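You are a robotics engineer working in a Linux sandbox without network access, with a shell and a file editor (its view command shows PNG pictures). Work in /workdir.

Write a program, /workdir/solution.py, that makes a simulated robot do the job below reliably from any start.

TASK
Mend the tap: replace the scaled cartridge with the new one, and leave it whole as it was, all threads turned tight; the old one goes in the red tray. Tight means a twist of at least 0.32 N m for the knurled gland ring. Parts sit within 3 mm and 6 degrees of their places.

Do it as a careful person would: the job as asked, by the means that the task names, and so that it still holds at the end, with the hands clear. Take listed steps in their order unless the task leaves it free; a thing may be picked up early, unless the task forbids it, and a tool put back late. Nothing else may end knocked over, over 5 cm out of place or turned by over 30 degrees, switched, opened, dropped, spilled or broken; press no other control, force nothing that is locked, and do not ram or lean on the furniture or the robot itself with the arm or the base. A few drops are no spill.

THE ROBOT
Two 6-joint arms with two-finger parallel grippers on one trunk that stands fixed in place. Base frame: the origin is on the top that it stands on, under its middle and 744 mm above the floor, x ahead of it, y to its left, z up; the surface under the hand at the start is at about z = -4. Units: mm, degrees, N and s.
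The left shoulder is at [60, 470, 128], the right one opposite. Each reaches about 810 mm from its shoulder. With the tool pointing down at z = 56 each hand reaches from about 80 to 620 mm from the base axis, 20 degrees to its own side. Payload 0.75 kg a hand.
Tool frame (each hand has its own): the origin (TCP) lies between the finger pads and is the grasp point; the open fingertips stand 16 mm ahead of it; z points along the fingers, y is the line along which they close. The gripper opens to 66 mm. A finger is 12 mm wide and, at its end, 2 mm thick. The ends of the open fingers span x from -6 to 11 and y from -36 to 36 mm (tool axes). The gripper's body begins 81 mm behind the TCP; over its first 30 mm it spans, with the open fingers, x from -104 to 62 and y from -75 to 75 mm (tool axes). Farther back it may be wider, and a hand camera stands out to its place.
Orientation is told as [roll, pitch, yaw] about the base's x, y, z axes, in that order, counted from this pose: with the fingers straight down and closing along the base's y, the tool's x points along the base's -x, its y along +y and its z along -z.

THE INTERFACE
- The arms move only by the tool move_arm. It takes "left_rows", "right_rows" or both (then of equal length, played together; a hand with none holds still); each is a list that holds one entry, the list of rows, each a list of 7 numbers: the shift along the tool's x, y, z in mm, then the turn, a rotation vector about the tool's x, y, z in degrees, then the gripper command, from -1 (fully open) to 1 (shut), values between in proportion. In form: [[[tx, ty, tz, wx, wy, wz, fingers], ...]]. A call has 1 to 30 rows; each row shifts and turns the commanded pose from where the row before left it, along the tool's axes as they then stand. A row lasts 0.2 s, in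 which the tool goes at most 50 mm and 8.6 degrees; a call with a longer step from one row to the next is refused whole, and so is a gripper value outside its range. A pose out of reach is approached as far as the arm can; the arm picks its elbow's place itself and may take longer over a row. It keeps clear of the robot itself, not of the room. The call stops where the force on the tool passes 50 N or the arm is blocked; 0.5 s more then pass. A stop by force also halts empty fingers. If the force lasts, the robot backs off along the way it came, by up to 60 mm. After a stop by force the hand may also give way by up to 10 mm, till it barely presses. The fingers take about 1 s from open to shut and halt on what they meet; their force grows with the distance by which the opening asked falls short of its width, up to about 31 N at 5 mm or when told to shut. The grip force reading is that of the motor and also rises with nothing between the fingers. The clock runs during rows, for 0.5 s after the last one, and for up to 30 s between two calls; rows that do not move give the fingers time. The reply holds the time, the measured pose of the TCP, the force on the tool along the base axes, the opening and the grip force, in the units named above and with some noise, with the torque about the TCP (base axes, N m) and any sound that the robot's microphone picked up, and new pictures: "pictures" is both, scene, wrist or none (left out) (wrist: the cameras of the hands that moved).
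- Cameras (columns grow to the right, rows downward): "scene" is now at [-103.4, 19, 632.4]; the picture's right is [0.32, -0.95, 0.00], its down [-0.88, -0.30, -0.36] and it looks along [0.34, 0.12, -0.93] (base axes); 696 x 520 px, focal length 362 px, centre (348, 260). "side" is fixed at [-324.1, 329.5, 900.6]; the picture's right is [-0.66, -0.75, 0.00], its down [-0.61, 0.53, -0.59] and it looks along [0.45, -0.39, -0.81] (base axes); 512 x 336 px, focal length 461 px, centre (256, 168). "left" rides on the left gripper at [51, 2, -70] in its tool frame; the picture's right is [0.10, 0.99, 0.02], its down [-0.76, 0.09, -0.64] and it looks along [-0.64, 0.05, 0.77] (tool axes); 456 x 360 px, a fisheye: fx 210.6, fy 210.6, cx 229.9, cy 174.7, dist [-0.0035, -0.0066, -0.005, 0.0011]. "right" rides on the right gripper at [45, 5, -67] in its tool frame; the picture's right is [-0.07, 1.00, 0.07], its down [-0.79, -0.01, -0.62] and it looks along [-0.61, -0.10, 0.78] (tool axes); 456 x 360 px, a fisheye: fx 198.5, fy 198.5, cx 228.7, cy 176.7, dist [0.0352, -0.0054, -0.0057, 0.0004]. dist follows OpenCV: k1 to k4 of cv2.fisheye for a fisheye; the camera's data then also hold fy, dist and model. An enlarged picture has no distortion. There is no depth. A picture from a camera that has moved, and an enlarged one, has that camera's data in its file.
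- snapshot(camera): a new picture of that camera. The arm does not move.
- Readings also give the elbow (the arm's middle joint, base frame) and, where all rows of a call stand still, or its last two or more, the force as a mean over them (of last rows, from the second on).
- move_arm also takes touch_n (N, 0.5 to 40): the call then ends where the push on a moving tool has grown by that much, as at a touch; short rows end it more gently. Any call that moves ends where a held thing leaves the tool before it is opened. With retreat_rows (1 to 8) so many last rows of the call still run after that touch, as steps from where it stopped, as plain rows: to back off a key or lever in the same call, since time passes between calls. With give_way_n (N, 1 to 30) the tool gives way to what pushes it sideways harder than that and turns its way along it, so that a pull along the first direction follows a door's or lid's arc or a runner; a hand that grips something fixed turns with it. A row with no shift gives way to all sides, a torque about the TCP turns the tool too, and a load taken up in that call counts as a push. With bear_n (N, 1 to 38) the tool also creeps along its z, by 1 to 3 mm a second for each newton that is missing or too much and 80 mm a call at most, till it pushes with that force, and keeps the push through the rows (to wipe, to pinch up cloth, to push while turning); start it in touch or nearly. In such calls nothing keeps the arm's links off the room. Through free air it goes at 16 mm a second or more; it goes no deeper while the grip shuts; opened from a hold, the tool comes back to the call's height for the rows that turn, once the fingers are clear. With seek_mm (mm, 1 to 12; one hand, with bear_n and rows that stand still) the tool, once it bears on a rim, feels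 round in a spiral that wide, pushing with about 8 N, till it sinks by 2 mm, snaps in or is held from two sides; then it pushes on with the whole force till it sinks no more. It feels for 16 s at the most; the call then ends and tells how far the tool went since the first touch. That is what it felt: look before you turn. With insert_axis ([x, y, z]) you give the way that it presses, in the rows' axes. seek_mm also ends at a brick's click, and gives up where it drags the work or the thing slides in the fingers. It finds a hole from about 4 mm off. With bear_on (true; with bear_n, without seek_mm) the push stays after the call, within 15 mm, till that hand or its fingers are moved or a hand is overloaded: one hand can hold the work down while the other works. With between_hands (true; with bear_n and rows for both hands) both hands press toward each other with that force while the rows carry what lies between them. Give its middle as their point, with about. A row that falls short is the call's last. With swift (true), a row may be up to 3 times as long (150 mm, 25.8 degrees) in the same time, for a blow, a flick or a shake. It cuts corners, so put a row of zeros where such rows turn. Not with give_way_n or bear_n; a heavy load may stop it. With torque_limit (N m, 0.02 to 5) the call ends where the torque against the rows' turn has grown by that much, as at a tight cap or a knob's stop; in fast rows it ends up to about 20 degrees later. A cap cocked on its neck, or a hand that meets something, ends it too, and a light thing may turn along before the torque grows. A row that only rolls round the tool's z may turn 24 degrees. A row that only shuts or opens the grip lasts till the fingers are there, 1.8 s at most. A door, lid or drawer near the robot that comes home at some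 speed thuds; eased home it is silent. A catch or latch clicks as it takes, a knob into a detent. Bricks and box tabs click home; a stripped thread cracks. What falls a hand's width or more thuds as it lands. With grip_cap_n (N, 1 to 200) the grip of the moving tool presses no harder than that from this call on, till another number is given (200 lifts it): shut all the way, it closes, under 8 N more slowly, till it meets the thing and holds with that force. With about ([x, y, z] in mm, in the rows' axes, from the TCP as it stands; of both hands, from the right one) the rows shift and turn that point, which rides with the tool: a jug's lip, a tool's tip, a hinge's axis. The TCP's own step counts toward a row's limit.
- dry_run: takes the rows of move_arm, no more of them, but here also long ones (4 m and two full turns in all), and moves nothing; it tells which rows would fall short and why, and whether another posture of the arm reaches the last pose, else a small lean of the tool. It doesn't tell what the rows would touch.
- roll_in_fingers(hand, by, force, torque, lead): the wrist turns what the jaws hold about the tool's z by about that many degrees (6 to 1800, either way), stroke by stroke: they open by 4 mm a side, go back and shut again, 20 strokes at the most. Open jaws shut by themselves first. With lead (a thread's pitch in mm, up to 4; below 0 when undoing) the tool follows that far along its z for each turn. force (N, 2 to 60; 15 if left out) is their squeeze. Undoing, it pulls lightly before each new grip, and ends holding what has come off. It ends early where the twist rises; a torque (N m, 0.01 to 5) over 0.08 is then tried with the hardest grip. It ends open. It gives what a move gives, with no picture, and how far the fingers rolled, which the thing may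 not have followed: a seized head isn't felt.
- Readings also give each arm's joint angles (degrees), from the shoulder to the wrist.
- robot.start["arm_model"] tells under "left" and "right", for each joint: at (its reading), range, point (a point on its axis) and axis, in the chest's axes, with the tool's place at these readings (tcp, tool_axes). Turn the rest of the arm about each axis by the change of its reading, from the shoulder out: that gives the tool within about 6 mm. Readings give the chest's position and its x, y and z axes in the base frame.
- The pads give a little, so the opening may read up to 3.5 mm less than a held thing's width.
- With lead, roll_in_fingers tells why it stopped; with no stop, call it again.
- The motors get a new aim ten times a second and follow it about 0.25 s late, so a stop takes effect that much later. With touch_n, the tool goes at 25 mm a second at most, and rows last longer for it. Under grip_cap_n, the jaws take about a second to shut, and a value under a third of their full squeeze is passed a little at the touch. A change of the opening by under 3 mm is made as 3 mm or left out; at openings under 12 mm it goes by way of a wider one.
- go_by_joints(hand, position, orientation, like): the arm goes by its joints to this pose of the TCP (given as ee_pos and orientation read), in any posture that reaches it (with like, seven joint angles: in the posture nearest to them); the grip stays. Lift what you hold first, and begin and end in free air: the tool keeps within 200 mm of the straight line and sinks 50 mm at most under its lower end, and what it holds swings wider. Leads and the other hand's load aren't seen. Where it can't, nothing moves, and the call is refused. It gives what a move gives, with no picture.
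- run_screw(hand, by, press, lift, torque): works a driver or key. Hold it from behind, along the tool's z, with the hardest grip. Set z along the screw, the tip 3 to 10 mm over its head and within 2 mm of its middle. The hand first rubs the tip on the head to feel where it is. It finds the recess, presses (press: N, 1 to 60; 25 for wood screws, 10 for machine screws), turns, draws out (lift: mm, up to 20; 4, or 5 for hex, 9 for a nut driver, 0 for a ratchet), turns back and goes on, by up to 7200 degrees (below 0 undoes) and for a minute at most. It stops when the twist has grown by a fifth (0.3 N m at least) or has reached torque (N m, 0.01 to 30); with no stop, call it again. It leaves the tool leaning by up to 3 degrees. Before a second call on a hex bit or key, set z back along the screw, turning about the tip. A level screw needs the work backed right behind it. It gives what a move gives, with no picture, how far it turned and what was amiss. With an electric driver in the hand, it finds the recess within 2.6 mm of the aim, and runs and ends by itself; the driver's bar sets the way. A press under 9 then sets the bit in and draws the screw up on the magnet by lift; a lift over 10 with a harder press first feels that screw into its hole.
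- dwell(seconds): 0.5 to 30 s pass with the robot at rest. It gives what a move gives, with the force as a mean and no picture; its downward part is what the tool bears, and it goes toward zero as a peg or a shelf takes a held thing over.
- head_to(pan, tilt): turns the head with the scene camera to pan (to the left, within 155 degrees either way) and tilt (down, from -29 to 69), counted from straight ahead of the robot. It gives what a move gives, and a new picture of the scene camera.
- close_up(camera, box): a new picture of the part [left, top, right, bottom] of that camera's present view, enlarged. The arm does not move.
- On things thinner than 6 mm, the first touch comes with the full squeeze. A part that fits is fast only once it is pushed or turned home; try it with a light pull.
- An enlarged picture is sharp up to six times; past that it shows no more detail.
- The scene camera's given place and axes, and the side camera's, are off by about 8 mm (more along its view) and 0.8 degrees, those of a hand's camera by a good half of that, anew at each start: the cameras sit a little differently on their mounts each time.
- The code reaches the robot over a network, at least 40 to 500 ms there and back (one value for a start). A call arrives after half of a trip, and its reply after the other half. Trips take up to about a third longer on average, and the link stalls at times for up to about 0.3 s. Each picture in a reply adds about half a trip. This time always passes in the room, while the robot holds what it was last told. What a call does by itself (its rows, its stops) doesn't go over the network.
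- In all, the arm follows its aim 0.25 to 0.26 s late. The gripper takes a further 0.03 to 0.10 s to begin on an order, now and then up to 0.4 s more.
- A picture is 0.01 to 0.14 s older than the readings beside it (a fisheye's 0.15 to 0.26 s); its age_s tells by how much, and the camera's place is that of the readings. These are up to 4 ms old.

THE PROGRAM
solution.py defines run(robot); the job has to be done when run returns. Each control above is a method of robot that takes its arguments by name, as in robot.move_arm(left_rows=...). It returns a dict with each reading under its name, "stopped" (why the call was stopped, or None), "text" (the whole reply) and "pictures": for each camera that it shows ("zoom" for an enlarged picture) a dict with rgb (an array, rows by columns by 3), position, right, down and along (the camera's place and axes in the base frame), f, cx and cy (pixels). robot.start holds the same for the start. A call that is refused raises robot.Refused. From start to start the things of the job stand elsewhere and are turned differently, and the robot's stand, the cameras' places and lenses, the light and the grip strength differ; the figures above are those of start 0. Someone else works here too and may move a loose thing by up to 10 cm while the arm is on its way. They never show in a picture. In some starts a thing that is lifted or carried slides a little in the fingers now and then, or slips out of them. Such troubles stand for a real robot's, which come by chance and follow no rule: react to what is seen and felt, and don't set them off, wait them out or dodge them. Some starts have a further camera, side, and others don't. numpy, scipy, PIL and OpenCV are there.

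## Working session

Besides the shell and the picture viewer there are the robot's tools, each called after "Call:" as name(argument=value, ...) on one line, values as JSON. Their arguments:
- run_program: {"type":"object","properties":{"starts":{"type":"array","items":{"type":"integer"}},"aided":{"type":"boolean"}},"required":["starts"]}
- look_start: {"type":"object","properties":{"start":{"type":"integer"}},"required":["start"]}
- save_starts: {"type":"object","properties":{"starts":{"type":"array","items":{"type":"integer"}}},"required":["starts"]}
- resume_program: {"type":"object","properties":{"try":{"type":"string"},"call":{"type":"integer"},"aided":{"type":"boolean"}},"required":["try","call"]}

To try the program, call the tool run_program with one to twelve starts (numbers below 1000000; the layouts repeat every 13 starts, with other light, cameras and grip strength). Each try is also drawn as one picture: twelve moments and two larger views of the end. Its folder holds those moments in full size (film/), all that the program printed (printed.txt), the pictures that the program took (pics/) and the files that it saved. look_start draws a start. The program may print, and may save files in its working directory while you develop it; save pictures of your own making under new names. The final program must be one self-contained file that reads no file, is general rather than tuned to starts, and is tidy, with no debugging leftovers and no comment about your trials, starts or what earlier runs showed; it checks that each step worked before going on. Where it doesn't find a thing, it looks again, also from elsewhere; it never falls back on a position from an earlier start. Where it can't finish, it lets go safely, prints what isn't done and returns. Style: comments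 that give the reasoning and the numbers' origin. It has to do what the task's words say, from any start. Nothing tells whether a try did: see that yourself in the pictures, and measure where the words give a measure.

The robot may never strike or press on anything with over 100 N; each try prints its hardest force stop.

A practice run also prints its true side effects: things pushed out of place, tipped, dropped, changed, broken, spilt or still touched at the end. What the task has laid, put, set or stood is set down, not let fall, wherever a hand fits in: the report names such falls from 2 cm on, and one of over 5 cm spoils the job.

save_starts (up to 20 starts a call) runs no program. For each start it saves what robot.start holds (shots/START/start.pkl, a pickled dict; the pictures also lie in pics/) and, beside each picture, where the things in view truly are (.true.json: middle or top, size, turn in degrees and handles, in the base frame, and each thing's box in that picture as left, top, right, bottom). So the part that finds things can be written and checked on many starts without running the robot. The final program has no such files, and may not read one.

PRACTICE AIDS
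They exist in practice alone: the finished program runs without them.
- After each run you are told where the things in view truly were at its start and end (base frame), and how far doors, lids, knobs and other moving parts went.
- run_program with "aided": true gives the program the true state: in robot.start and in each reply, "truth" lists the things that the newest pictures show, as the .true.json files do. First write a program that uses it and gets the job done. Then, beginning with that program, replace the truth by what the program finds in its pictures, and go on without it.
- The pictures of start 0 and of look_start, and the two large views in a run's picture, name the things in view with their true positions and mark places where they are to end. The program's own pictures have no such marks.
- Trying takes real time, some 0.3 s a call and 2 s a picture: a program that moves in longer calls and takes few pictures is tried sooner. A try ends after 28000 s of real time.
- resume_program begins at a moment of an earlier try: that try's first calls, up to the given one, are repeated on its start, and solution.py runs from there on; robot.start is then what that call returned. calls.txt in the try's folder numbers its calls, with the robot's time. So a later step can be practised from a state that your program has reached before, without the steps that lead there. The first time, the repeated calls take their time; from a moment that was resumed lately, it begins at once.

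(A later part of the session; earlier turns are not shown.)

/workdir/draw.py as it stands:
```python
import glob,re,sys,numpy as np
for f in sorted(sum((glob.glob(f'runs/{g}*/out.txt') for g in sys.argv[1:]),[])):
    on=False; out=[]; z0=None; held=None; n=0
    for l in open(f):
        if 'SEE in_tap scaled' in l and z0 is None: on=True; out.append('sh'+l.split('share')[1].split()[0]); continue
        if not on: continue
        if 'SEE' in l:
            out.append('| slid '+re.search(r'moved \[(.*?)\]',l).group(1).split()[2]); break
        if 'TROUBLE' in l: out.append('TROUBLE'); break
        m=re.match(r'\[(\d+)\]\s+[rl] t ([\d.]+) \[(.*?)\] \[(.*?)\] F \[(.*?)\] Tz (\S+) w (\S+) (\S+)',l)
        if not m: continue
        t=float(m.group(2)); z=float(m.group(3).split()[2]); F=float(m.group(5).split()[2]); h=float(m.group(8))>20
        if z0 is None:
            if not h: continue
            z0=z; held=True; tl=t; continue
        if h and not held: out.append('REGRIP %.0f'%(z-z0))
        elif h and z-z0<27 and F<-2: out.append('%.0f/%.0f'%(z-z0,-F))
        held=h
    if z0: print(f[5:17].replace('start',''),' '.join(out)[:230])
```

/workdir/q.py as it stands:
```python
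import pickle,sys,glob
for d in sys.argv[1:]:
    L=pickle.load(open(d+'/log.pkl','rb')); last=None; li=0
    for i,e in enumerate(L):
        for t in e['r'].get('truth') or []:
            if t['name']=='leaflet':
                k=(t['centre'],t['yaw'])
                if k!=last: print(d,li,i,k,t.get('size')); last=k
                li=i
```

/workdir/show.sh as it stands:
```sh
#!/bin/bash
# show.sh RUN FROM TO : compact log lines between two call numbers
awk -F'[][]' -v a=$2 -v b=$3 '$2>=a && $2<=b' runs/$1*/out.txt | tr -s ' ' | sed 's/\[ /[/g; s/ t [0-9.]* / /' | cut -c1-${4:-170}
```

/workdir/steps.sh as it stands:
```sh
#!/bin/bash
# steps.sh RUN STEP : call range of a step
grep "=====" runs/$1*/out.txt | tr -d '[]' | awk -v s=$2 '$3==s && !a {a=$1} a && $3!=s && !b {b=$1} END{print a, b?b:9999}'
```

Call:
run_program(starts=[155,163,165,168,169,170,171,172,173,174,175,176], aided=true)

```text
start 155: the program ran to its end; ended at 711 s after 485 calls; force stops 0; side effects: none; picture: runs/051_start155/film.png
truly, at the start (base frame, mm): new cartridge middle [127.0, -345.0, 32.0], turned -115.0 degrees; knurled gland ring middle [128.0, -122.0, 100.0], turned -2.0 degrees; blue tap knob middle [128.0, -122.0, 132.0], turned -93.0 degrees; red tray top [128.0, 156.0, 3.0], turned -61.0 degrees; leaflet middle [401.0, -256.0, 136.0], turned -109.0 degrees
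truly, at the end (base frame, mm): new cartridge middle [128.0, -122.0, 102.0], turned -98.0 degrees; knurled gland ring middle [128.0, -122.0, 100.0], turned -103.0 degrees; blue tap knob middle [128.0, -122.0, 132.0], turned -93.0 degrees; scaled cartridge middle [126.0, 155.0, 36.0], turned 90.0 degrees; red tray top [128.0, 156.0, 3.0], turned -61.0 degrees; leaflet middle [401.0, -256.0, 136.0], turned -109.0 degrees; red tray middle [128.0, 156.0, 14.0], turned -61.0 degrees
The tap is mended.

start 163: the program ran to its end; ended at 940 s after 503 calls; force stops 0; side effects: none; picture: runs/051_start163/film.png
truly, at the start (base frame, mm): new cartridge middle [145.0, -345.0, 28.0], turned -105.0 degrees; knurled gland ring middle [130.0, -104.0, 96.0], turned -88.0 degrees; blue tap knob middle [130.0, -104.0, 129.0], turned -88.0 degrees; red tray top [188.0, 110.0, -1.0], turned -100.0 degrees; leaflet middle [363.0, -194.0, 123.0], turned -70.0 degrees
truly, at the end (base frame, mm): new cartridge middle [130.0, -105.0, 99.0], turned -101.0 degrees; knurled gland ring middle [130.0, -104.0, 96.0], turned -151.0 degrees; blue tap knob middle [130.0, -104.0, 129.0], turned -86.0 degrees; scaled cartridge middle [185.0, 108.0, 32.0], turned 64.0 degrees; red tray top [188.0, 110.0, -1.0], turned -100.0 degrees; leaflet middle [363.0, -194.0, 123.0], turned -70.0 degrees; red tray middle [188.0, 110.0, 10.0], turned -100.0 degrees
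321 screw_ring Trouble: the gland ring is not where it was
The tap is mended.

start 165: the program ran to its end; ended at 632 s after 464 calls; force stops 0; side effects: none; picture: runs/051_start165/film.png
truly, at the start (base frame, mm): new cartridge middle [63.0, -52.0, 26.0], turned -111.0 degrees; knurled gland ring middle [93.0, 119.0, 92.0], turned -154.0 degrees; blue tap knob middle [93.0, 119.0, 122.0], turned -105.0 degrees; red tray top [248.0, 371.0, -1.0], turned -137.0 degrees; red tray middle [248.0, 371.0, 11.0], turned -137.0 degrees
truly, at the end (base frame, mm): new cartridge middle [93.0, 118.0, 93.0], turned 152.0 degrees; knurled gland ring middle [93.0, 119.0, 90.0], turned -87.0 degrees; blue tap knob middle [93.0, 118.0, 122.0], turned -104.0 degrees; scaled cartridge middle [246.0, 369.0, 30.0], turned 79.0 degrees; red tray top [248.0, 371.0, -1.0], turned -137.0 degrees; red tray middle [248.0, 371.0, 11.0], turned -137.0 degrees; leaflet middle [283.0, -86.0, 122.0], turned -87.0 degrees
305 screw_ring Trouble: the left arm fell short
The tap is mended.

start 168: the program ran to its end; ended at 681 s after 480 calls; force stops 0; side effects: none; picture: runs/051_start168/film.png
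truly, at the start (base frame, mm): new cartridge middle [127.0, -345.0, 32.0], turned -115.0 degrees; knurled gland ring middle [128.0, -122.0, 100.0], turned -2.0 degrees; blue tap knob middle [128.0, -122.0, 132.0], turned -93.0 degrees; scaled cartridge middle [128.0, -122.0, 102.0], turned -93.0 degrees; red tray top [128.0, 156.0, 3.0], turned -61.0 degrees; leaflet middle [401.0, -256.0, 136.0], turned -109.0 degrees
truly, at the end (base frame, mm): new cartridge middle [128.0, -122.0, 102.0], turned -95.0 degrees; knurled gland ring middle [128.0, -122.0, 99.0], turned -97.0 degrees; blue tap knob middle [128.0, -122.0, 132.0], turned -86.0 degrees; scaled cartridge middle [125.0, 155.0, 36.0], turned 67.0 degrees; red tray top [128.0, 156.0, 3.0], turned -61.0 degrees; leaflet middle [401.0, -256.0, 136.0], turned -109.0 degrees; red tray middle [128.0, 156.0, 14.0], turned -61.0 degrees
The tap is mended.

start 169: the program ran to its end; ended at 806 s after 515 calls; force stops 0; side effects: none; picture: runs/051_start169/film.png
truly, at the start (base frame, mm): new cartridge middle [110.0, -191.0, 28.0], turned -107.0 degrees; knurled gland ring middle [111.0, -55.0, 96.0], turned -99.0 degrees; blue tap knob middle [111.0, -55.0, 129.0], turned -99.0 degrees; red tray top [151.0, 264.0, 0.0], turned -98.0 degrees; leaflet middle [316.0, -243.0, 121.0], turned -82.0 degrees; red tray middle [151.0, 264.0, 11.0], turned -98.0 degrees
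truly, at the end (base frame, mm): new cartridge middle [110.0, -55.0, 99.0], turned -45.0 degrees; knurled gland ring middle [111.0, -55.0, 96.0], turned -79.0 degrees; blue tap knob middle [111.0, -55.0, 129.0], turned -99.0 degrees; scaled cartridge middle [150.0, 260.0, 32.0], turned -115.0 degrees; red tray top [152.0, 263.0, 0.0], turned -98.0 degrees; leaflet middle [316.0, -243.0, 121.0], turned -82.0 degrees; red tray middle [152.0, 263.0, 11.0], turned -98.0 degrees
The tap is mended.

start 170: the program ran to its end; ended at 789 s after 707 calls; force stops 0; side effects: none; picture: runs/051_start170/film.png
truly, at the start (base frame, mm): new cartridge middle [67.0, -342.0, 23.0], turned -125.0 degrees; knurled gland ring middle [107.0, -121.0, 89.0], turned -99.0 degrees; blue tap knob middle [107.0, -121.0, 121.0], turned -99.0 degrees; red tray top [142.0, 188.0, -4.0], turned -80.0 degrees; leaflet middle [336.0, -167.0, 132.0], turned -92.0 degrees
truly, at the end (base frame, mm): new cartridge middle [107.0, -120.0, 92.0], turned -128.0 degrees; knurled gland ring middle [107.0, -121.0, 89.0], turned 16.0 degrees; blue tap knob middle [107.0, -121.0, 121.0], turned -113.0 degrees; scaled cartridge middle [139.0, 186.0, 27.0], turned 51.0 degrees; red tray top [142.0, 188.0, -4.0], turned -80.0 degrees; leaflet middle [336.0, -167.0, 132.0], turned -92.0 degrees; red tray middle [142.0, 188.0, 7.0], turned -80.0 degrees
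The tap is mended.

start 171: the program ran to its end; ended at 704 s after 505 calls; force stops 0; side effects: none; picture: runs/051_start171/film.png
truly, at the start (base frame, mm): new cartridge middle [158.0, -313.0, 22.0], turned -94.0 degrees; knurled gland ring middle [137.0, -90.0, 88.0], turned 109.0 degrees; blue tap knob middle [137.0, -90.0, 119.0], turned -81.0 degrees; scaled cartridge middle [137.0, -90.0, 90.0], turned -81.0 degrees; red tray top [48.0, 228.0, -6.0], turned -111.0 degrees; leaflet middle [358.0, -244.0, 125.0], turned -69.0 degrees
truly, at the end (base frame, mm): new cartridge middle [137.0, -90.0, 90.0], turned -95.0 degrees; knurled gland ring middle [137.0, -90.0, 87.0], turned 75.0 degrees; blue tap knob middle [137.0, -90.0, 119.0], turned -81.0 degrees; scaled cartridge middle [45.0, 227.0, 26.0], turned 84.0 degrees; red tray top [48.0, 228.0, -6.0], turned -111.0 degrees; leaflet middle [358.0, -244.0, 125.0], turned -69.0 degrees; red tray middle [48.0, 228.0, 5.0], turned -111.0 degrees
The tap is mended.

start 172: the program ran to its end; ended at 757 s after 489 calls; force stops 0; side effects: none; picture: runs/051_start172/film.png
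truly, at the start (base frame, mm): new cartridge middle [49.0, -226.0, 31.0], turned -108.0 degrees; knurled gland ring middle [119.0, -40.0, 99.0], turned -63.0 degrees; blue tap knob middle [119.0, -40.0, 130.0], turned -97.0 degrees; red tray top [80.0, 187.0, 4.0], turned -81.0 degrees; leaflet middle [324.0, -73.0, 126.0], turned -104.0 degrees; red tray middle [80.0, 187.0, 15.0], turned -81.0 degrees
truly, at the end (base frame, mm): new cartridge middle [119.0, -39.0, 101.0], turned -120.0 degrees; knurled gland ring middle [119.0, -40.0, 98.0], turned -142.0 degrees; blue tap knob middle [119.0, -40.0, 130.0], turned -97.0 degrees; scaled cartridge middle [79.0, 186.0, 35.0], turned -92.0 degrees; red tray top [80.0, 187.0, 4.0], turned -81.0 degrees; leaflet middle [324.0, -73.0, 126.0], turned -104.0 degrees; red tray middle [80.0, 187.0, 15.0], turned -81.0 degrees
The tap is mended.

start 173: the program ran to its end; ended at 782 s after 496 calls; force stops 0; side effects: none; picture: runs/051_start173/film.png
truly, at the start (base frame, mm): new cartridge middle [5.0, -339.0, 23.0], turned -99.0 degrees; knurled gland ring middle [114.0, -108.0, 90.0], turned -91.0 degrees; blue tap knob middle [114.0, -108.0, 122.0], turned -91.0 degrees; red tray top [110.0, 204.0, -5.0], turned -86.0 degrees; leaflet middle [342.0, -169.0, 121.0], turned -84.0 degrees
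truly, at the end (base frame, mm): new cartridge middle [114.0, -109.0, 93.0], turned -131.0 degrees; knurled gland ring middle [114.0, -108.0, 90.0], turned -124.0 degrees; blue tap knob middle [114.0, -108.0, 122.0], turned -101.0 degrees; scaled cartridge middle [107.0, 201.0, 27.0], turned 67.0 degrees; red tray top [111.0, 204.0, -5.0], turned -86.0 degrees; leaflet middle [342.0, -169.0, 121.0], turned -84.0 degrees; red tray middle [111.0, 204.0, 6.0], turned -86.0 degrees
The tap is mended.

start 174: the program ran to its end; ended at 675 s after 485 calls; force stops 0; side effects: none; picture: runs/051_start174/film.png
truly, at the start (base frame, mm): new cartridge middle [36.0, -243.0, 24.0], turned -102.0 degrees; knurled gland ring middle [121.0, -21.0, 90.0], turned -5.0 degrees; blue tap knob middle [121.0, -21.0, 122.0], turned -99.0 degrees; scaled cartridge middle [121.0, -21.0, 93.0], turned -99.0 degrees; red tray top [176.0, 265.0, -4.0], turned -109.0 degrees; leaflet middle [328.0, -225.0, 120.0], turned -85.0 degrees; red tray middle [176.0, 265.0, 7.0], turned -109.0 degrees
truly, at the end (base frame, mm): new cartridge middle [122.0, -21.0, 93.0], turned -115.0 degrees; knurled gland ring middle [121.0, -21.0, 90.0], turned -148.0 degrees; blue tap knob middle [121.0, -21.0, 122.0], turned -98.0 degrees; scaled cartridge middle [173.0, 263.0, 28.0], turned 81.0 degrees; red tray top [176.0, 265.0, -4.0], turned -109.0 degrees; leaflet middle [328.0, -225.0, 120.0], turned -85.0 degrees; red tray middle [176.0, 265.0, 7.0], turned -109.0 degrees
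The tap is mended.

start 175: the program ran to its end; ended at 825 s after 609 calls; force stops 0; side effects: none; picture: runs/051_start175/film.png
truly, at the start (base frame, mm): new cartridge middle [140.0, -357.0, 21.0], turned -61.0 degrees; knurled gland ring middle [116.0, -125.0, 87.0], turned -90.0 degrees; blue tap knob middle [116.0, -125.0, 118.0], turned -90.0 degrees; red tray top [92.0, 191.0, -5.0], turned -84.0 degrees; leaflet middle [369.0, -219.0, 133.0], turned -107.0 degrees
truly, at the end (base frame, mm): new cartridge middle [116.0, -125.0, 89.0], turned -56.0 degrees; knurled gland ring middle [116.0, -125.0, 87.0], turned 104.0 degrees; blue tap knob middle [116.0, -125.0, 118.0], turned -90.0 degrees; scaled cartridge middle [87.0, 190.0, 26.0], turned 63.0 degrees; red tray top [92.0, 191.0, -5.0], turned -84.0 degrees; leaflet middle [369.0, -219.0, 133.0], turned -107.0 degrees; red tray middle [92.0, 191.0, 6.0], turned -84.0 degrees
446 screw_ring Trouble: stopped in row 7 (right hand): the held thing left the tool; the commanded pose is now the measured one
The tap is mended.

start 176: the program ran to its end; ended at 749 s after 485 calls; force stops 0; side effects: none; picture: runs/051_start176/film.png
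truly, at the start (base frame, mm): new cartridge middle [145.0, -345.0, 28.0], turned -105.0 degrees; knurled gland ring middle [130.0, -104.0, 96.0], turned -88.0 degrees; blue tap knob middle [130.0, -104.0, 129.0], turned -88.0 degrees; red tray top [188.0, 110.0, -1.0], turned -100.0 degrees; leaflet middle [363.0, -194.0, 123.0], turned -70.0 degrees
truly, at the end (base frame, mm): new cartridge middle [130.0, -105.0, 99.0], turned -102.0 degrees; knurled gland ring middle [130.0, -104.0, 96.0], turned -49.0 degrees; blue tap knob middle [130.0, -104.0, 129.0], turned -85.0 degrees; scaled cartridge middle [186.0, 108.0, 32.0], turned 44.0 degrees; red tray top [188.0, 110.0, -1.0], turned -100.0 degrees; leaflet middle [363.0, -194.0, 123.0], turned -70.0 degrees; red tray middle [188.0, 110.0, 10.0], turned -100.0 degrees
The tap is mended.
```

```bash
cd /workdir && python3 draw.py 051; ./show.sh 051_start165 292 312 250 | grep -v TRUTH; for r in 170 175; do awk '{print $0}' runs/051_start$r/calls.txt | grep -c dry_run; grep "=====" runs/051_start$r/out.txt | tr -d '\n='; echo; done; ./show.sh 051_start175 438 490 140 | grep -v "loose"
```

```text
[292] l [271.8 389.7 335.9] [0.2 -1.3 -19.9] F [4.9 -3.9 1.5] Tz -0.03 w 40.3 0.1
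[294] SEE loose ring share 0.41 moved [-1.73 -0.27 -2.98] [-0.14 0.12] centre [-45.7 125.7 3.9] tilt 0.2 ([-50.0, 126.0, 3.0], 0)
[295] SEE loose ring share 0.09 moved [8.22 13.58 0.07] [0.01 0.19] centre [-90.3 232.6 6.3] tilt 0.2 ([-50.0, 126.0, 3.0], 0)
[296] SEE loose ring share 0.16 moved [-5.93 -4.08 0.11] [0.12 -0.02] centre [298. 107.2 6.4] tilt 0.1 ([-50.0, 126.0, 3.0], 0)
[298] l [108.5 179.8 260.2] [-0.1 9.6 -80.5] F [-2.8 11.3 -4.8] Tz -0.04 w 40.3 0.0
[300] SEE loose ring share 0.71 moved [-2.52 0.9 1.6 ] [-0.13 0.3 ] centre [-46.5 126.9 8.5] tilt 0.3 ([-50.0, 126.0, 3.0], 0)
[302] l [108.6 179.4 260.1] [-0.1 9.5 -80.5] F [-1.7 9.8 -3.9] Tz 0.05 w 66.0 0.0
[304] l [-12.4 128.5 197.6] [-0.4 1.7 -119. ] F [0. -3.4 7.7] Tz 0.06 w 66.0 0.0 left hand out of reach, approached as far as the arm can: row 7 (row 7: the arm would meet the robot's body; short by 5.0 mm and 1.0 degrees)
[305] l [-12.7 128.5 197.4] [-0.4 1.7 -119.1] F [0.8 -0.1 4. ] Tz 0.04 w 66.0 0.0
[305] TROUBLE the left arm fell short ['screw_ring', 'bring', 'fetch', 'pick_up']
[305] ===== screw_ring
[307] l [274. 395. 335.4] [0. -1.2 -19.8] F [6. -2.7 6.3] Tz 0.01 w 66.0 0.1
[309] SEE loose ring share 0.42 moved [0.79 -1.19 -3.1 ] [-0.17 0.12] centre [-45.7 125.7 3.8] tilt 0.2 ([-50.0, 126.0, 3.0], 0)
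[310] SEE loose ring share 0.09 moved [8.95 14.19 0.11] [-0. 0.27] centre [-90.1 233.2 6.4] tilt 0.3 ([-50.0, 126.0, 3.0], 0)
[311] SEE loose ring share 0.14 moved [-5.87 -4.05 0.12] [0.14 -0.04] centre [298.1 107.2 6.4] tilt 0.1 ([-50.0, 126.0, 3.0], 0)
231
[0]  look_round[28]  pull_knob[69]  undo_ring[173]  bin_old[278]  insert_new[546]  screw_ring[645]  push_knob[704]  check_tray[707]  withdraw
138
[0]  look_round[27]  pull_knob[71]  undo_ring[175]  bin_old[268]  insert_new[427]  screw_ring[449]  screw_ring[545]  push_knob[606]  check_tray[609]  withdraw
[438] r [-7. -176.3 43.2] [-0. 0.1 103.1] F [-1. 1. 6.6] Tz 0.04 w 65.5 0.1
[440] r [-7.7 -176.6 17.6] [-0.1 -0.1 103.6] F [-0.1 2.1 6.7] Tz -0.06 w 65.5 0.2
[441] r [-7.4 -178. 12.2] [-0.1 0.1 103.7] F [-1.7 2.2 6.7] Tz -0.04 w 65.5 0.1
[443] r [-7.5 -177.5 11.7] [0.2 0.1 103.3] F [-1.6 0.8 6.6] Tz -0.08 w 43.9 32.6
[444] r [-7.6 -176. 20.2] [0.2 0.6 103.3] F [0.1 3.2 -10.6] Tz -0.03 w 43.9 32.8
[445] SEE held ring share 0.9 moved [0.39 -0.07 -1.29] [-0. -0.] centre [-7.6 -176. 9.8] tilt 0.6 ([-8.0, -174.0, 7.0], 1)
[446] r [-5.6 -175.3 93.8] [0.3 1. 103.4] F [0.8 2.7 1.6] Tz -0.07 w 0.0 26.4 stopped in row 7 (right hand): the held thing left the tool; t
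[446] TROUBLE stopped in row 7 (right hand): the held thing left the tool; the commanded pose is now the measured one ['screw_ring', 'bring'
[446] TRUTH scaled:[87, 190, 26] y63 t0 blue:[62, -252, 3] y-42 t0 knurled:[10, -210, -2] y85 t0 new:[116, -125, 91] y-54 t0
[447] r [-5.6 -175. 94.1] [0.3 0.8 103.9] F [-3.7 13.3 -0.7] Tz -0.04 w 0.0 25.7
[448] r [-5.6 -175. 94.1] [0.3 0.8 103.9] F [-2.3 7.2 -2. ] Tz 0.06 w 59.1 0.1
[449] r [-3.7 -177.2 181.1] [0.3 0.2 104.2] F [-1.2 1.5 -8.5] Tz 0.06 w 59.1 0.0
[449] ===== screw_ring
[451] r [275.5 -393.4 334.4] [0.9 -0.9 19.7] F [-2.5 0.4 -5.3] Tz 0.02 w 59.1 0.0
[456] r [276.2 -393.5 334.3] [0.9 -1.1 19.7] F [5.3 3.6 8.2] Tz -0.04 w 66.0 0.0
[458] r [8.7 -214.5 181. ] [-0.2 -0.9 101.3] F [0.8 0.8 5.9] Tz -0.03 w 66.0 0.0
[459] r [9.6 -210.2 92.4] [0. -0.5 101.6] F [-0.6 0.9 6.2] Tz 0.01 w 66.0 0.0
[461] r [10.7 -212.8 45.7] [-0.1 -0.6 101.2] F [-0.8 2.2 6.9] Tz -0.04 w 66.0 0.0
[463] r [11.3 -212.9 16.1] [-0.2 0. 101.3] F [-0.1 -0.1 5.6] Tz 0.04 w 66.0 0.0
[464] r [11.1 -212.1 12.4] [0. -0.6 101.5] F [-0.8 1.5 6.6] Tz 0.05 w 66.0 0.0
[466] r [10.8 -213. 11.2] [0.1 -0.3 101.5] F [-0.3 -0.2 6.4] Tz -0.01 w 43.9 32.7
[467] r [11.7 -214. 21.9] [0.1 -0.1 101.7] F [-1.5 0.7 -12.4] Tz 0.07 w 43.9 33.5
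[468] SEE held ring share 0.9 moved [0.01 -0.08 -1.56] [-0. 0.] centre [11.6 -213.3 11.4] tilt 0.2 ([10.0, -211.0, 9.0], 0)
[469] r [12.2 -213.7 177.8] [0. -0.1 101.8] F [-1.1 3. -9.4] Tz 0.04 w 43.9 33.3
[471] r [115.8 -127.3 178.9] [-0. -0.3 -129.1] F [-1.8 -9.7 -4.4] Tz -0.03 w 43.9 33.0
[472] fit sight_tap share 1.0 moved [-0.19 0.05 0.13] [-0.1 0.05 -0.05]
[473] SEE held ring share 0.81 moved [-0.08 0.01 0.21] [0. -0.] centre [115.2 -127.8 168.6] tilt 0.3 ([117.0, -127.0, 165.0], 0)
[474] r [115.4 -126. 134.7] [-0. -0.2 -129.1] F [0.4 1.3 5. ] Tz 0.0 w 43.9 33.0
[475] SEE held ring share 0.75 moved [-0.12 -0.02 0.16] [-0. 0.] centre [114.9 -126.4 124.5] tilt 0.2 ([116.0, -126.0, 121.0], 0)
[476] r [115.6 -124.8 129.7] [-0. -0.2 -129.2] F [1. 1.8 4.9] Tz -0.03 w 43.9 32.7
[477] r [115.2 -125.6 127.7] [0.2 -0.2 -128.8] F [3. 10. -1.4] Tz -0.02 w 43.9 33.0
[478] r [114.9 -127.4 125.8] [0.3 -0.4 -128.8] F [1. 7.2 2. ] Tz 0.02 w 43.9 32.6
[479] r [115.5 -125.7 125.9] [0.1 0. -128.8] F [0.2 0.9 4.3] Tz 0.07 w 43.9 32.4
[480] r [114.1 -126.6 124.3] [-0.1 -0.4 -128.8] F [-0.1 1.1 4.7] Tz -0.01 w 43.9 32.4
[481] r [114.5 -125.1 123.1] [0.1 0. -128.9] F [1.8 1.9 2.8] Tz -0.04 w 43.9 33.2
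[482] r [114.3 -126.2 122.3] [0.2 -0.2 -128.9] F [-0.1 2.8 3.2] Tz 0.0 w 43.9 33.0
[483] r [114.1 -127. 120.4] [-0.1 -0.4 -128.4] F [-0.1 2.7 3.4] Tz 0.01 w 43.9 33.0
[484] r [115. -127.1 119.4] [0.2 -0.4 -128.9] F [-0.7 -6.5 0.4] Tz 0.0 w 43.9 33.1
[485] r [114.6 -126. 119.4] [0.1 -0.2 -129. ] F [1.4 1.8 4.5] Tz -0.03 w 43.9 33.2
[486] r [114.1 -127.8 117.3] [0.2 -0.5 -128.8] F [0.4 2.5 4.4] Tz -0.03 w 43.9 32.6
[487] r [114.1 -126.3 116.5] [0.1 -0.3 -128.7] F [-2. -6. 0.5] Tz 0.03 w 43.9 33.7
[488] r [114.2 -126.3 116.5] [0.1 -0.3 -128.7] F [-0.9 -3. 2.9] Tz -0.02 w 43.9 32.4
[489] r [114.6 -126.2 116. ] [0.1 -0.2 -128.7] F [1.8 3.9 7.2] Tz -0.01 w 43.9 32.9
[490] r [114.2 -125.7 114.8] [0. -0.2 -128.7] F [0.5 3.6 5.5] Tz -0.01 w 43.9 32.8
```

Call:
run_program(starts=[177,178,179,180,181,182,183,184,185,186,187,188], aided=true)

```text
start 177: the program ran to its end; ended at 787 s after 573 calls; force stops 0; side effects: none; picture: runs/052_start177/film.png
truly, at the start (base frame, mm): new cartridge middle [141.0, -292.0, 24.0], turned -99.0 degrees; knurled gland ring middle [119.0, -126.0, 89.0], turned 15.0 degrees; blue tap knob middle [119.0, -126.0, 119.0], turned -90.0 degrees; red tray top [80.0, 201.0, -3.0], turned -50.0 degrees; leaflet middle [379.0, -126.0, 123.0], turned -105.0 degrees
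truly, at the end (base frame, mm): new cartridge middle [118.0, -126.0, 91.0], turned -94.0 degrees; knurled gland ring middle [119.0, -126.0, 88.0], turned -37.0 degrees; blue tap knob middle [119.0, -126.0, 119.0], turned -89.0 degrees; scaled cartridge middle [78.0, 199.0, 28.0], turned -50.0 degrees; red tray top [80.0, 201.0, -3.0], turned -50.0 degrees; leaflet middle [379.0, -126.0, 123.0], turned -105.0 degrees; red tray middle [80.0, 201.0, 9.0], turned -50.0 degrees
265 bin_old Trouble: the place for the old cartridge has changed
380 screw_ring Trouble: the gland ring is not where it was
The tap is mended.

start 178: the program ran to its end; ended at 525 s after 303 calls; force stops 1, the hardest at 50 N; side effects: none; picture: runs/052_start178/film.png
truly, at the start (base frame, mm): new cartridge middle [63.0, -52.0, 26.0], turned -111.0 degrees; knurled gland ring middle [93.0, 119.0, 92.0], turned -154.0 degrees; blue tap knob middle [93.0, 119.0, 122.0], turned -105.0 degrees; red tray top [248.0, 371.0, -1.0], turned -137.0 degrees; red tray middle [248.0, 371.0, 11.0], turned -137.0 degrees
truly, at the end (base frame, mm): new cartridge middle [63.0, -52.0, 26.0], turned -111.0 degrees; knurled gland ring middle [-52.0, 123.0, 3.0], turned 11.0 degrees; blue tap knob middle [-17.0, 194.0, 7.0], turned -125.0 degrees; scaled cartridge middle [94.0, -132.0, 10.0], turned 3.0 degrees; red tray top [248.0, 371.0, -1.0], turned -137.0 degrees; red tray middle [248.0, 371.0, 11.0], turned -137.0 degrees; leaflet middle [318.0, -98.0, 122.0], turned -78.0 degrees
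245 bin_old Trouble: stopped in row 7 (right hand): the force on the tool passed its limit at 50 N (the readings are from after the stop); the commanded pose is now the measured one
251 bin_old Trouble: the place for the old cartridge has changed
257 bin_old Trouble: the place for the old cartridge has changed
263 bin_old Trouble: the place for the old cartridge has changed
269 bin_old Trouble: the place for the old cartridge has changed
275 bin_old Trouble: the place for the old cartridge has changed
Not done: put the old cartridge in the red tray; fit the new cartridge; screw the gland ring tight; press the knob on; leave the old cartridge in the red tray

start 179: the program ran to its end; ended at 808 s after 756 calls; force stops 0; side effects: none; picture: runs/052_start179/film.png
truly, at the start (base frame, mm): new cartridge middle [98.0, -253.0, 26.0], turned -66.0 degrees; knurled gland ring middle [139.0, -104.0, 92.0], turned -123.0 degrees; blue tap knob middle [139.0, -104.0, 122.0], turned -86.0 degrees; red tray top [125.0, 226.0, -1.0], turned -115.0 degrees; red tray middle [125.0, 226.0, 11.0], turned -115.0 degrees; leaflet middle [437.0, -69.0, 131.0], turned -69.0 degrees
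truly, at the end (base frame, mm): new cartridge middle [139.0, -105.0, 93.0], turned -69.0 degrees; knurled gland ring middle [139.0, -104.0, 91.0], turned 174.0 degrees; blue tap knob middle [139.0, -104.0, 122.0], turned -86.0 degrees; scaled cartridge middle [120.0, 223.0, 30.0], turned 89.0 degrees; red tray top [125.0, 226.0, -1.0], turned -115.0 degrees; red tray middle [125.0, 226.0, 11.0], turned -115.0 degrees; leaflet middle [437.0, -69.0, 131.0], turned -69.0 degrees
364 screw_ring Trouble: the gland ring is not where it was
The tap is mended.

start 180: the program ran to its end; ended at 851 s after 487 calls; force stops 0; side effects: none; picture: runs/052_start180/film.png
truly, at the start (base frame, mm): new cartridge middle [177.0, -262.0, 30.0], turned -100.0 degrees; knurled gland ring middle [139.0, -121.0, 100.0], turned -27.0 degrees; blue tap knob middle [139.0, -121.0, 131.0], turned -88.0 degrees; red tray top [58.0, 172.0, 2.0], turned -86.0 degrees; leaflet middle [359.0, -267.0, 131.0], turned -89.0 degrees
truly, at the end (base frame, mm): new cartridge middle [140.0, -121.0, 101.0], turned 155.0 degrees; knurled gland ring middle [139.0, -121.0, 98.0], turned 9.0 degrees; blue tap knob middle [139.0, -121.0, 131.0], turned -86.0 degrees; scaled cartridge middle [53.0, 168.0, 34.0], turned 56.0 degrees; red tray top [58.0, 172.0, 2.0], turned -86.0 degrees; leaflet middle [359.0, -267.0, 131.0], turned -89.0 degrees
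323 screw_ring Trouble: stopped in row 6 (right hand): the held thing left the tool; the commanded pose is now the measured one
The tap is mended.

start 181: the program ran to its end; ended at 693 s after 474 calls; force stops 0; side effects: none; picture: runs/052_start181/film.png
truly, at the start (base frame, mm): new cartridge middle [127.0, -345.0, 32.0], turned -115.0 degrees; knurled gland ring middle [128.0, -122.0, 100.0], turned -2.0 degrees; blue tap knob middle [128.0, -122.0, 132.0], turned -93.0 degrees; red tray top [128.0, 156.0, 3.0], turned -61.0 degrees; leaflet middle [401.0, -256.0, 136.0], turned -109.0 degrees
truly, at the end (base frame, mm): new cartridge middle [128.0, -122.0, 102.0], turned -98.0 degrees; knurled gland ring middle [128.0, -122.0, 100.0], turned -90.0 degrees; blue tap knob middle [128.0, -122.0, 133.0], turned -92.0 degrees; scaled cartridge middle [124.0, 155.0, 36.0], turned 77.0 degrees; red tray top [128.0, 156.0, 3.0], turned -61.0 degrees; leaflet middle [401.0, -256.0, 136.0], turned -109.0 degrees; red tray middle [128.0, 156.0, 14.0], turned -61.0 degrees
The tap is mended.

start 182: the program ran to its end; ended at 1101 s after 812 calls; force stops 0; side effects: none; picture: runs/052_start182/film.png
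truly, at the start (base frame, mm): new cartridge middle [110.0, -191.0, 28.0], turned -107.0 degrees; knurled gland ring middle [111.0, -55.0, 96.0], turned -99.0 degrees; blue tap knob middle [111.0, -55.0, 129.0], turned -99.0 degrees; red tray top [151.0, 264.0, 0.0], turned -98.0 degrees; leaflet middle [316.0, -243.0, 121.0], turned -82.0 degrees; red tray middle [151.0, 264.0, 11.0], turned -98.0 degrees
truly, at the end (base frame, mm): new cartridge middle [111.0, -55.0, 99.0], turned -45.0 degrees; knurled gland ring middle [111.0, -55.0, 96.0], turned 2.0 degrees; blue tap knob middle [111.0, -55.0, 129.0], turned -98.0 degrees; scaled cartridge middle [149.0, 260.0, 32.0], turned 79.0 degrees; red tray top [151.0, 264.0, 0.0], turned -98.0 degrees; leaflet middle [316.0, -243.0, 121.0], turned -82.0 degrees; red tray middle [151.0, 264.0, 11.0], turned -98.0 degrees
167 undo_ring Trouble: stopped in row 6 (right hand): the held thing left the tool; the commanded pose is now the measured one
417 screw_ring Trouble: the gland ring is not where it was
The tap is mended.

start 183: the program ran to its end; ended at 783 s after 722 calls; force stops 0; side effects: none; picture: runs/052_start183/film.png
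truly, at the start (base frame, mm): new cartridge middle [67.0, -342.0, 23.0], turned -125.0 degrees; knurled gland ring middle [107.0, -121.0, 89.0], turned -99.0 degrees; blue tap knob middle [107.0, -121.0, 121.0], turned -99.0 degrees; red tray top [142.0, 188.0, -4.0], turned -80.0 degrees; leaflet middle [336.0, -167.0, 132.0], turned -92.0 degrees
truly, at the end (base frame, mm): new cartridge middle [107.0, -121.0, 92.0], turned -131.0 degrees; knurled gland ring middle [107.0, -121.0, 89.0], turned 19.0 degrees; blue tap knob middle [107.0, -121.0, 121.0], turned -99.0 degrees; scaled cartridge middle [140.0, 186.0, 27.0], turned 50.0 degrees; red tray top [143.0, 187.0, -4.0], turned -80.0 degrees; leaflet middle [336.0, -167.0, 132.0], turned -92.0 degrees; red tray middle [143.0, 187.0, 7.0], turned -80.0 degrees
The tap is mended.

start 184: the program ran to its end; ended at 695 s after 500 calls; force stops 0; side effects: none; picture: runs/052_start184/film.png
truly, at the start (base frame, mm): new cartridge middle [158.0, -313.0, 22.0], turned -94.0 degrees; knurled gland ring middle [137.0, -90.0, 88.0], turned 109.0 degrees; blue tap knob middle [137.0, -90.0, 119.0], turned -81.0 degrees; scaled cartridge middle [137.0, -90.0, 90.0], turned -81.0 degrees; red tray top [48.0, 228.0, -6.0], turned -111.0 degrees; leaflet middle [358.0, -244.0, 125.0], turned -69.0 degrees
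truly, at the end (base frame, mm): new cartridge middle [137.0, -90.0, 90.0], turned -97.0 degrees; knurled gland ring middle [137.0, -90.0, 87.0], turned 64.0 degrees; blue tap knob middle [137.0, -90.0, 119.0], turned -82.0 degrees; scaled cartridge middle [48.0, 227.0, 26.0], turned 83.0 degrees; red tray top [48.0, 227.0, -6.0], turned -111.0 degrees; leaflet middle [358.0, -244.0, 125.0], turned -69.0 degrees; red tray middle [48.0, 227.0, 5.0], turned -111.0 degrees
349 screw_ring Trouble: stopped in row 11 (right hand): the held thing left the tool; the commanded pose is now the measured one
The tap is mended.

start 185: the program ran to its end; ended at 774 s after 484 calls; force stops 0; side effects: none; picture: runs/052_start185/film.png
truly, at the start (base frame, mm): new cartridge middle [49.0, -226.0, 31.0], turned -108.0 degrees; knurled gland ring middle [119.0, -40.0, 99.0], turned -63.0 degrees; blue tap knob middle [119.0, -40.0, 130.0], turned -97.0 degrees; red tray top [81.0, 187.0, 4.0], turned -81.0 degrees; leaflet middle [324.0, -73.0, 126.0], turned -104.0 degrees; red tray middle [81.0, 187.0, 15.0], turned -81.0 degrees
truly, at the end (base frame, mm): new cartridge middle [118.0, -39.0, 100.0], turned -119.0 degrees; knurled gland ring middle [119.0, -40.0, 98.0], turned -76.0 degrees; blue tap knob middle [119.0, -40.0, 130.0], turned -97.0 degrees; scaled cartridge middle [79.0, 186.0, 35.0], turned 88.0 degrees; red tray top [81.0, 187.0, 4.0], turned -81.0 degrees; leaflet middle [324.0, -73.0, 126.0], turned -104.0 degrees; red tray middle [81.0, 187.0, 15.0], turned -81.0 degrees
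327 screw_ring Trouble: the gland ring is not where it was
The tap is mended.

start 186: the program ran to its end; ended at 659 s after 474 calls; force stops 0; side effects: none; picture: runs/052_start186/film.png
truly, at the start (base frame, mm): new cartridge middle [5.0, -339.0, 23.0], turned -99.0 degrees; knurled gland ring middle [114.0, -108.0, 90.0], turned -91.0 degrees; blue tap knob middle [114.0, -108.0, 122.0], turned -91.0 degrees; scaled cartridge middle [114.0, -108.0, 93.0], turned -91.0 degrees; red tray top [110.0, 204.0, -5.0], turned -86.0 degrees; leaflet middle [342.0, -169.0, 121.0], turned -84.0 degrees
truly, at the end (base frame, mm): new cartridge middle [114.0, -109.0, 93.0], turned -129.0 degrees; knurled gland ring middle [114.0, -108.0, 90.0], turned -127.0 degrees; blue tap knob middle [114.0, -108.0, 122.0], turned -99.0 degrees; scaled cartridge middle [108.0, 202.0, 27.0], turned 67.0 degrees; red tray top [110.0, 204.0, -5.0], turned -86.0 degrees; leaflet middle [342.0, -169.0, 121.0], turned -84.0 degrees; red tray middle [110.0, 204.0, 6.0], turned -86.0 degrees
The tap is mended.

start 187: the program ran to its end; ended at 757 s after 496 calls; force stops 0; side effects: none; picture: runs/052_start187/film.png
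truly, at the start (base frame, mm): new cartridge middle [36.0, -243.0, 24.0], turned -102.0 degrees; knurled gland ring middle [121.0, -21.0, 90.0], turned -5.0 degrees; blue tap knob middle [121.0, -21.0, 122.0], turned -99.0 degrees; red tray top [176.0, 265.0, -4.0], turned -109.0 degrees; leaflet middle [328.0, -225.0, 120.0], turned -85.0 degrees; red tray middle [176.0, 265.0, 7.0], turned -109.0 degrees
truly, at the end (base frame, mm): new cartridge middle [122.0, -21.0, 93.0], turned -113.0 degrees; knurled gland ring middle [121.0, -21.0, 90.0], turned -159.0 degrees; blue tap knob middle [121.0, -21.0, 122.0], turned -100.0 degrees; scaled cartridge middle [175.0, 264.0, 28.0], turned 72.0 degrees; red tray top [176.0, 265.0, -4.0], turned -109.0 degrees; leaflet middle [328.0, -225.0, 120.0], turned -85.0 degrees; red tray middle [176.0, 265.0, 7.0], turned -109.0 degrees
The tap is mended.

start 188: the program ran to its end; ended at 910 s after 634 calls; force stops 0; side effects: none; picture: runs/052_start188/film.png
truly, at the start (base frame, mm): new cartridge middle [140.0, -357.0, 21.0], turned -61.0 degrees; knurled gland ring middle [116.0, -125.0, 87.0], turned -90.0 degrees; blue tap knob middle [116.0, -125.0, 118.0], turned -90.0 degrees; scaled cartridge middle [116.0, -125.0, 89.0], turned -90.0 degrees; red tray top [92.0, 191.0, -5.0], turned -84.0 degrees; leaflet middle [369.0, -219.0, 133.0], turned -107.0 degrees
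truly, at the end (base frame, mm): new cartridge middle [116.0, -125.0, 89.0], turned -58.0 degrees; knurled gland ring middle [116.0, -125.0, 87.0], turned 101.0 degrees; blue tap knob middle [116.0, -125.0, 118.0], turned -88.0 degrees; scaled cartridge middle [88.0, 189.0, 26.0], turned -56.0 degrees; red tray top [92.0, 191.0, -5.0], turned -84.0 degrees; leaflet middle [369.0, -219.0, 133.0], turned -107.0 degrees; red tray middle [92.0, 191.0, 6.0], turned -84.0 degrees
The tap is mended.
```

```bash
cd /workdir && ./show.sh 052_start178 205 254 170 | cut -c1-150; python3 q.py runs/052_start178
```

```text
[205] l [96.9 115.7 151. ] [0. 0.2 -84.1] F [-0.3 8.7 -8.7] Tz -0.07 w 17.3 33.3
[206] l [97.2 115.2 153.6] [0.1 0.2 -84. ] F [-0.4 8.6 -7.6] Tz -0.03 w 17.3 32.9
[207] l [97.1 114.8 182. ] [0. 0.6 -84. ] F [0. -0.2 -10.1] Tz -0.03 w 17.3 33.3
[208] SEE held scaled share 0.7 moved [-0.25 -0.06 -0.42] [-0. -0.] centre [96.8 117.8 162.7] tilt 0.6 ([93.0, 119.0, 159.0], 1)
[210] l [276.3 391.6 334. ] [0.1 -0.8 -20.2] F [6.7 -4.4 7.5] Tz 0.04 w 17.3 32.5
[213] l [130.3 -4.5 178.4] [-0.1 0.5 -81. ] F [-2.4 20.6 -6.6] Tz -0.01 w 17.3 32.8
[215] l [129.4 -3.8 68.3] [-0.1 0.5 -81.4] F [1.1 -3.5 5.8] Tz 0.06 w 17.3 32.9
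[216] SEE held scaled share 0.82 moved [0.44 0.01 -0.71] [0. 0.] centre [128.9 -1.3 48.3] tilt 0.5 ([125.0, 1.0, 45.0], 1)
[217] l [129.7 -4.9 54.9] [-0.1 0.5 -81.5] F [-0.8 -4.9 5. ] Tz 0.05 w 17.3 32.7
[218] l [130.8 -6.3 54.4] [0.2 0.1 -81.7] F [1.9 -6.3 3.8] Tz 0.11 w 17.3 32.7
[219] l [129.5 -6.3 53.7] [-0.2 -0. -81.5] F [-0.3 -4.9 4.9] Tz 0.01 w 17.3 33.1
[220] l [129.5 -5.6 49.3] [-0.2 0.3 -81.6] F [-1.3 8.9 1.7] Tz -0.01 w 17.3 33.1
[221] l [130.3 -6.8 49.3] [0.1 -0.1 -81.6] F [0.5 -0.7 3.9] Tz 0.03 w 17.3 33.2
[222] l [130.4 -6.8 49.3] [0.1 -0.1 -81.6] F [1.7 -0.4 6.4] Tz 0.05 w 17.3 33.5
[223] l [130.2 -6.5 49.3] [0.1 -0. -81.6] F [-0.4 5.6 -0.2] Tz -0.04 w 17.3 33.1
[224] l [130.1 -6.8 49.2] [0. -0.1 -81.6] F [-0.5 -2. 2.7] Tz -0.01 w 32.5 0.0
[225] l [129.2 -7.4 175.5] [0.1 0.7 -81.9] F [0. 1.8 -9.3] Tz -0.02 w 32.5 0.0
[227] l [272.5 392.4 334.6] [-0. -0.8 -20.2] F [2.3 -2.8 0.9] Tz -0.03 w 32.5 0.1
[228] r [268.9 -393.7 332.4] [-0.1 0.2 19.7] F [3.6 2.2 0.7] Tz 0.08 w 40.0 0.0
[230] r [123.9 -53.3 232.3] [0.1 0.1 -43.6] F [-2.6 -16. -7.3] Tz 0.01 w 40.0 0.1
[231] r [132. -7. 184.5] [0.2 0.2 -78.5] F [-2.8 -18.4 -4.5] Tz 0.05 w 40.0 0.1
[232] r [130.3 -7.7 95.1] [0. 0. -78.7] F [1.2 3.5 5.4] Tz 0.0 w 40.0 0.1
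[233] SEE loose scaled share 0.71 moved [-1.31 -1.42 -0.8 ] [-0.1 -0.34] centre [128.4 -2.8 29.7] tilt 0.4 ([126.0, -2.0, 26.0], 0)
[234] r [128.5 -4.9 82.8] [0.1 0.1 -78.6] F [0.6 2.5 5.7] Tz 0.09 w 40.0 0.1
[235] SEE loose scaled share 0.73 moved [0.04 0. -0.6 ] [-0.02 -0.26] centre [128.4 -2.7 29.9] tilt 0.3 ([126.0, -2.0, 26.0], 0)
[236] r [128.6 -3.3 56.5] [0.1 0.2 -78.6] F [-0.1 3.3 5.7] Tz 0.02 w 40.0 0.2
[237] r [128.7 -4.7 49.5] [-0. -0. -78.7] F [-0.5 2.3 5.1] Tz -0.02 w 40.0 0.0
[238] SEE loose scaled share 0.76 moved [-0.04 0.11 -1.45] [-0.24 -0.21] centre [128.6 -2.4 29. ] tilt 0.3 ([126.0, -2.0, 26.0], 0)
[239] r [128.4 -5.6 48.1] [-0. -0.1 -78.7] F [0.2 5.8 6.7] Tz 0.03 w 17.3 32.3
[240] r [128.8 -7.3 51.7] [-0.3 -1.1 -78.6] F [0.3 -2.9 -8. ] Tz -0.01 w 17.3 33.5
[241] SEE held scaled share 0.77 moved [0.24 0.15 -1.9 ] [0. -0.] centre [128.4 -4.7 32.1] tilt 1.1 ([125.0, -4.0, 30.0], 1)
[242] r [129. -6.7 177.8] [-0.3 -1.9 -78.5] F [-0.6 0.1 -8.9] Tz -0.01 w 17.3 32.5
[244] r [318.4 -213.4 184.8] [0.6 0.2 14.9] F [6.2 8.9 1.2] Tz -0.03 w 17.5 32.6
[245] r [398.6 -339.7 186. ] [0.2 0.1 -8.5] F [-0.3 1.4 1.7] Tz -0.07 w 17.3 33.2 stopped in row 7 (right hand): the force on the tool passed its limi
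[245] TROUBLE stopped in row 7 (right hand): the force on the tool passed its limit at 50 N (the readings are from after the stop); the commanded pose
[245] TRUTH scaled:[391, -335, 166] y-24 t35 blue:[-17, 194, 7] y-125 t0 knurled:[-52, 123, 3] y11 t0 new:[63, -52, 26] y-111 t0
[245] ===== bin_old
[247] r [271.5 -392.9 334.8] [-0.1 -1.7 19.7] F [2. 2.8 -9.1] Tz -0.04 w 17.3 32.7
[250] r [223.7 -800. 188.2] [1.3 0.3 -93.5] F [0. -1.5 5.9] Tz 0.05 w 17.3 32.7
[251] TROUBLE the place for the old cartridge has changed ['bin_old', 'set_down', 'check_ground']
[251] TRUTH scaled:[228, -790, 169] y-108 t35 blue:[-17, 194, 7] y-125 t0 knurled:[-52, 123, 3] y11 t0 new:[63, -52, 26] y-111 t0
[251] ===== bin_old
[253] r [272.9 -393.1 336.8] [-0.1 -1.9 19.9] F [0.3 -0.1 -8.6] Tz -0.04 w 17.3 32.9
runs/052_start178 0 5 ([283.0, -86.0, 122.0], -87.0) [401.0, 184.0, 253.0]
runs/052_start178 243 244 ([308.0, -95.0, 122.0], -81.0) [401.0, 184.0, 253.0]
runs/052_start178 244 245 ([318.0, -98.0, 122.0], -78.0) [401.0, 184.0, 253.0]
```

```bash
cd /workdir && ./steps.sh 052_start178 bin_old; rm -f tmp/a.png; python3 p2.py 2 1 052_178:168-175,248-251; sed -n 1,75p src/20_picture.py
```

```text
172 275
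# ---------------------------------------------------------------- pictures

def told_frame(data):
    """A camera's pose as the robot tells it."""
    axes = np.array([data["right"], data["down"], data["along"]]).T
    return pose(data["position"], Rotation.from_matrix(axes).as_matrix())


class Picture:
    """A picture without distortion, scaled so that the grey table is (1, 1, 1)."""

    def __init__(self, data, frame):
        self.frame = frame
        self.f = data["f"]
        self.centre = np.array([data["cx"], data["cy"]]) - 0.5  # counted in pixel middles
        raw = np.asarray(data["rgb"], np.float32)
        self.rgb = cv2.GaussianBlur(raw, (0, 0), 0.8) / self.table_colour(raw)
        self.size = np.array(raw.shape[1::-1])
        hsv = cv2.cvtColor(self.rgb, cv2.COLOR_RGB2HSV)
        self.hue, self.saturation, self.value = hsv.transpose(2, 0, 1)

    @staticmethod
    def table_colour(raw):
        """The commonest nearly neutral colour; casts reach a saturation of 0.2."""
        colours = cv2.blur(raw, (5, 5))[::4, ::4].reshape(-1, 3) + 1
        top = colours.max(1)
        neutral = (top > 65) & (colours.min(1) > 0.73 * top)
        if neutral.sum() < 100:
            return np.full(3, 140, np.float32)
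        colours = colours[neutral]
        tints = colours / colours.sum(1, keepdims=True)
        off = length(tints - np.median(tints, axis=0))
        return np.median(colours[off <= np.median(off)], axis=0)

    def pixels(self, points, frame=None):
        """Where points show; `frame` is the camera's pose in their axes."""
        frame = self.frame if frame is None else frame
        seen = (np.asarray(points, float) - frame[:3, 3]) @ frame[:3, :3]
        return seen[..., :2] / np.maximum(seen[..., 2:], 1.0) * self.f + self.centre

    def rays(self, pixels):
        flat = (np.asarray(pixels, float) - self.centre) / self.f
        return flat @ self.frame[:3, :2].T + self.frame[:3, 2]

    def on_level(self, pixels, height):
        rays = self.rays(pixels)
        return self.frame[:3, 3] + rays * (height - self.frame[2, 3]) / rays[..., 2:]

    def shows(self, pixels, margin=3):
        return ((pixels >= margin) & (pixels <= self.size - 1 - margin)).all(-1)

    def coloured(self, colour):
        hue, spread, saturation = colour
        return ((abs(wrapped(self.hue - hue)) < spread)
                & (self.saturation > saturation) & (self.value > 0.2))

    def grey(self):
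        """What looks like the table, be it in shadow."""
        return (self.saturation < 0.2) & (self.value > 0.45)

    def black(self, grow=7):
        """The robot's own parts, with a border."""
        mask = ((self.value < 0.4) & (self.saturation * self.value < 0.1)).astype(np.uint8)
        return cv2.dilate(mask, np.ones((grow, grow), np.uint8))

    def covered(self, solids, frame=None):
        """The mask of convex solids, each given by its points."""
        mask = np.zeros(self.value.shape, np.uint8)
        for points in solids:
            corners = np.clip(self.pixels(points, frame), -9999, 9999).round().astype(np.int32)
            cv2.fillConvexPoly(mask, cv2.convexHull(corners), 1)
        return mask


def sample(image, pixels):
```

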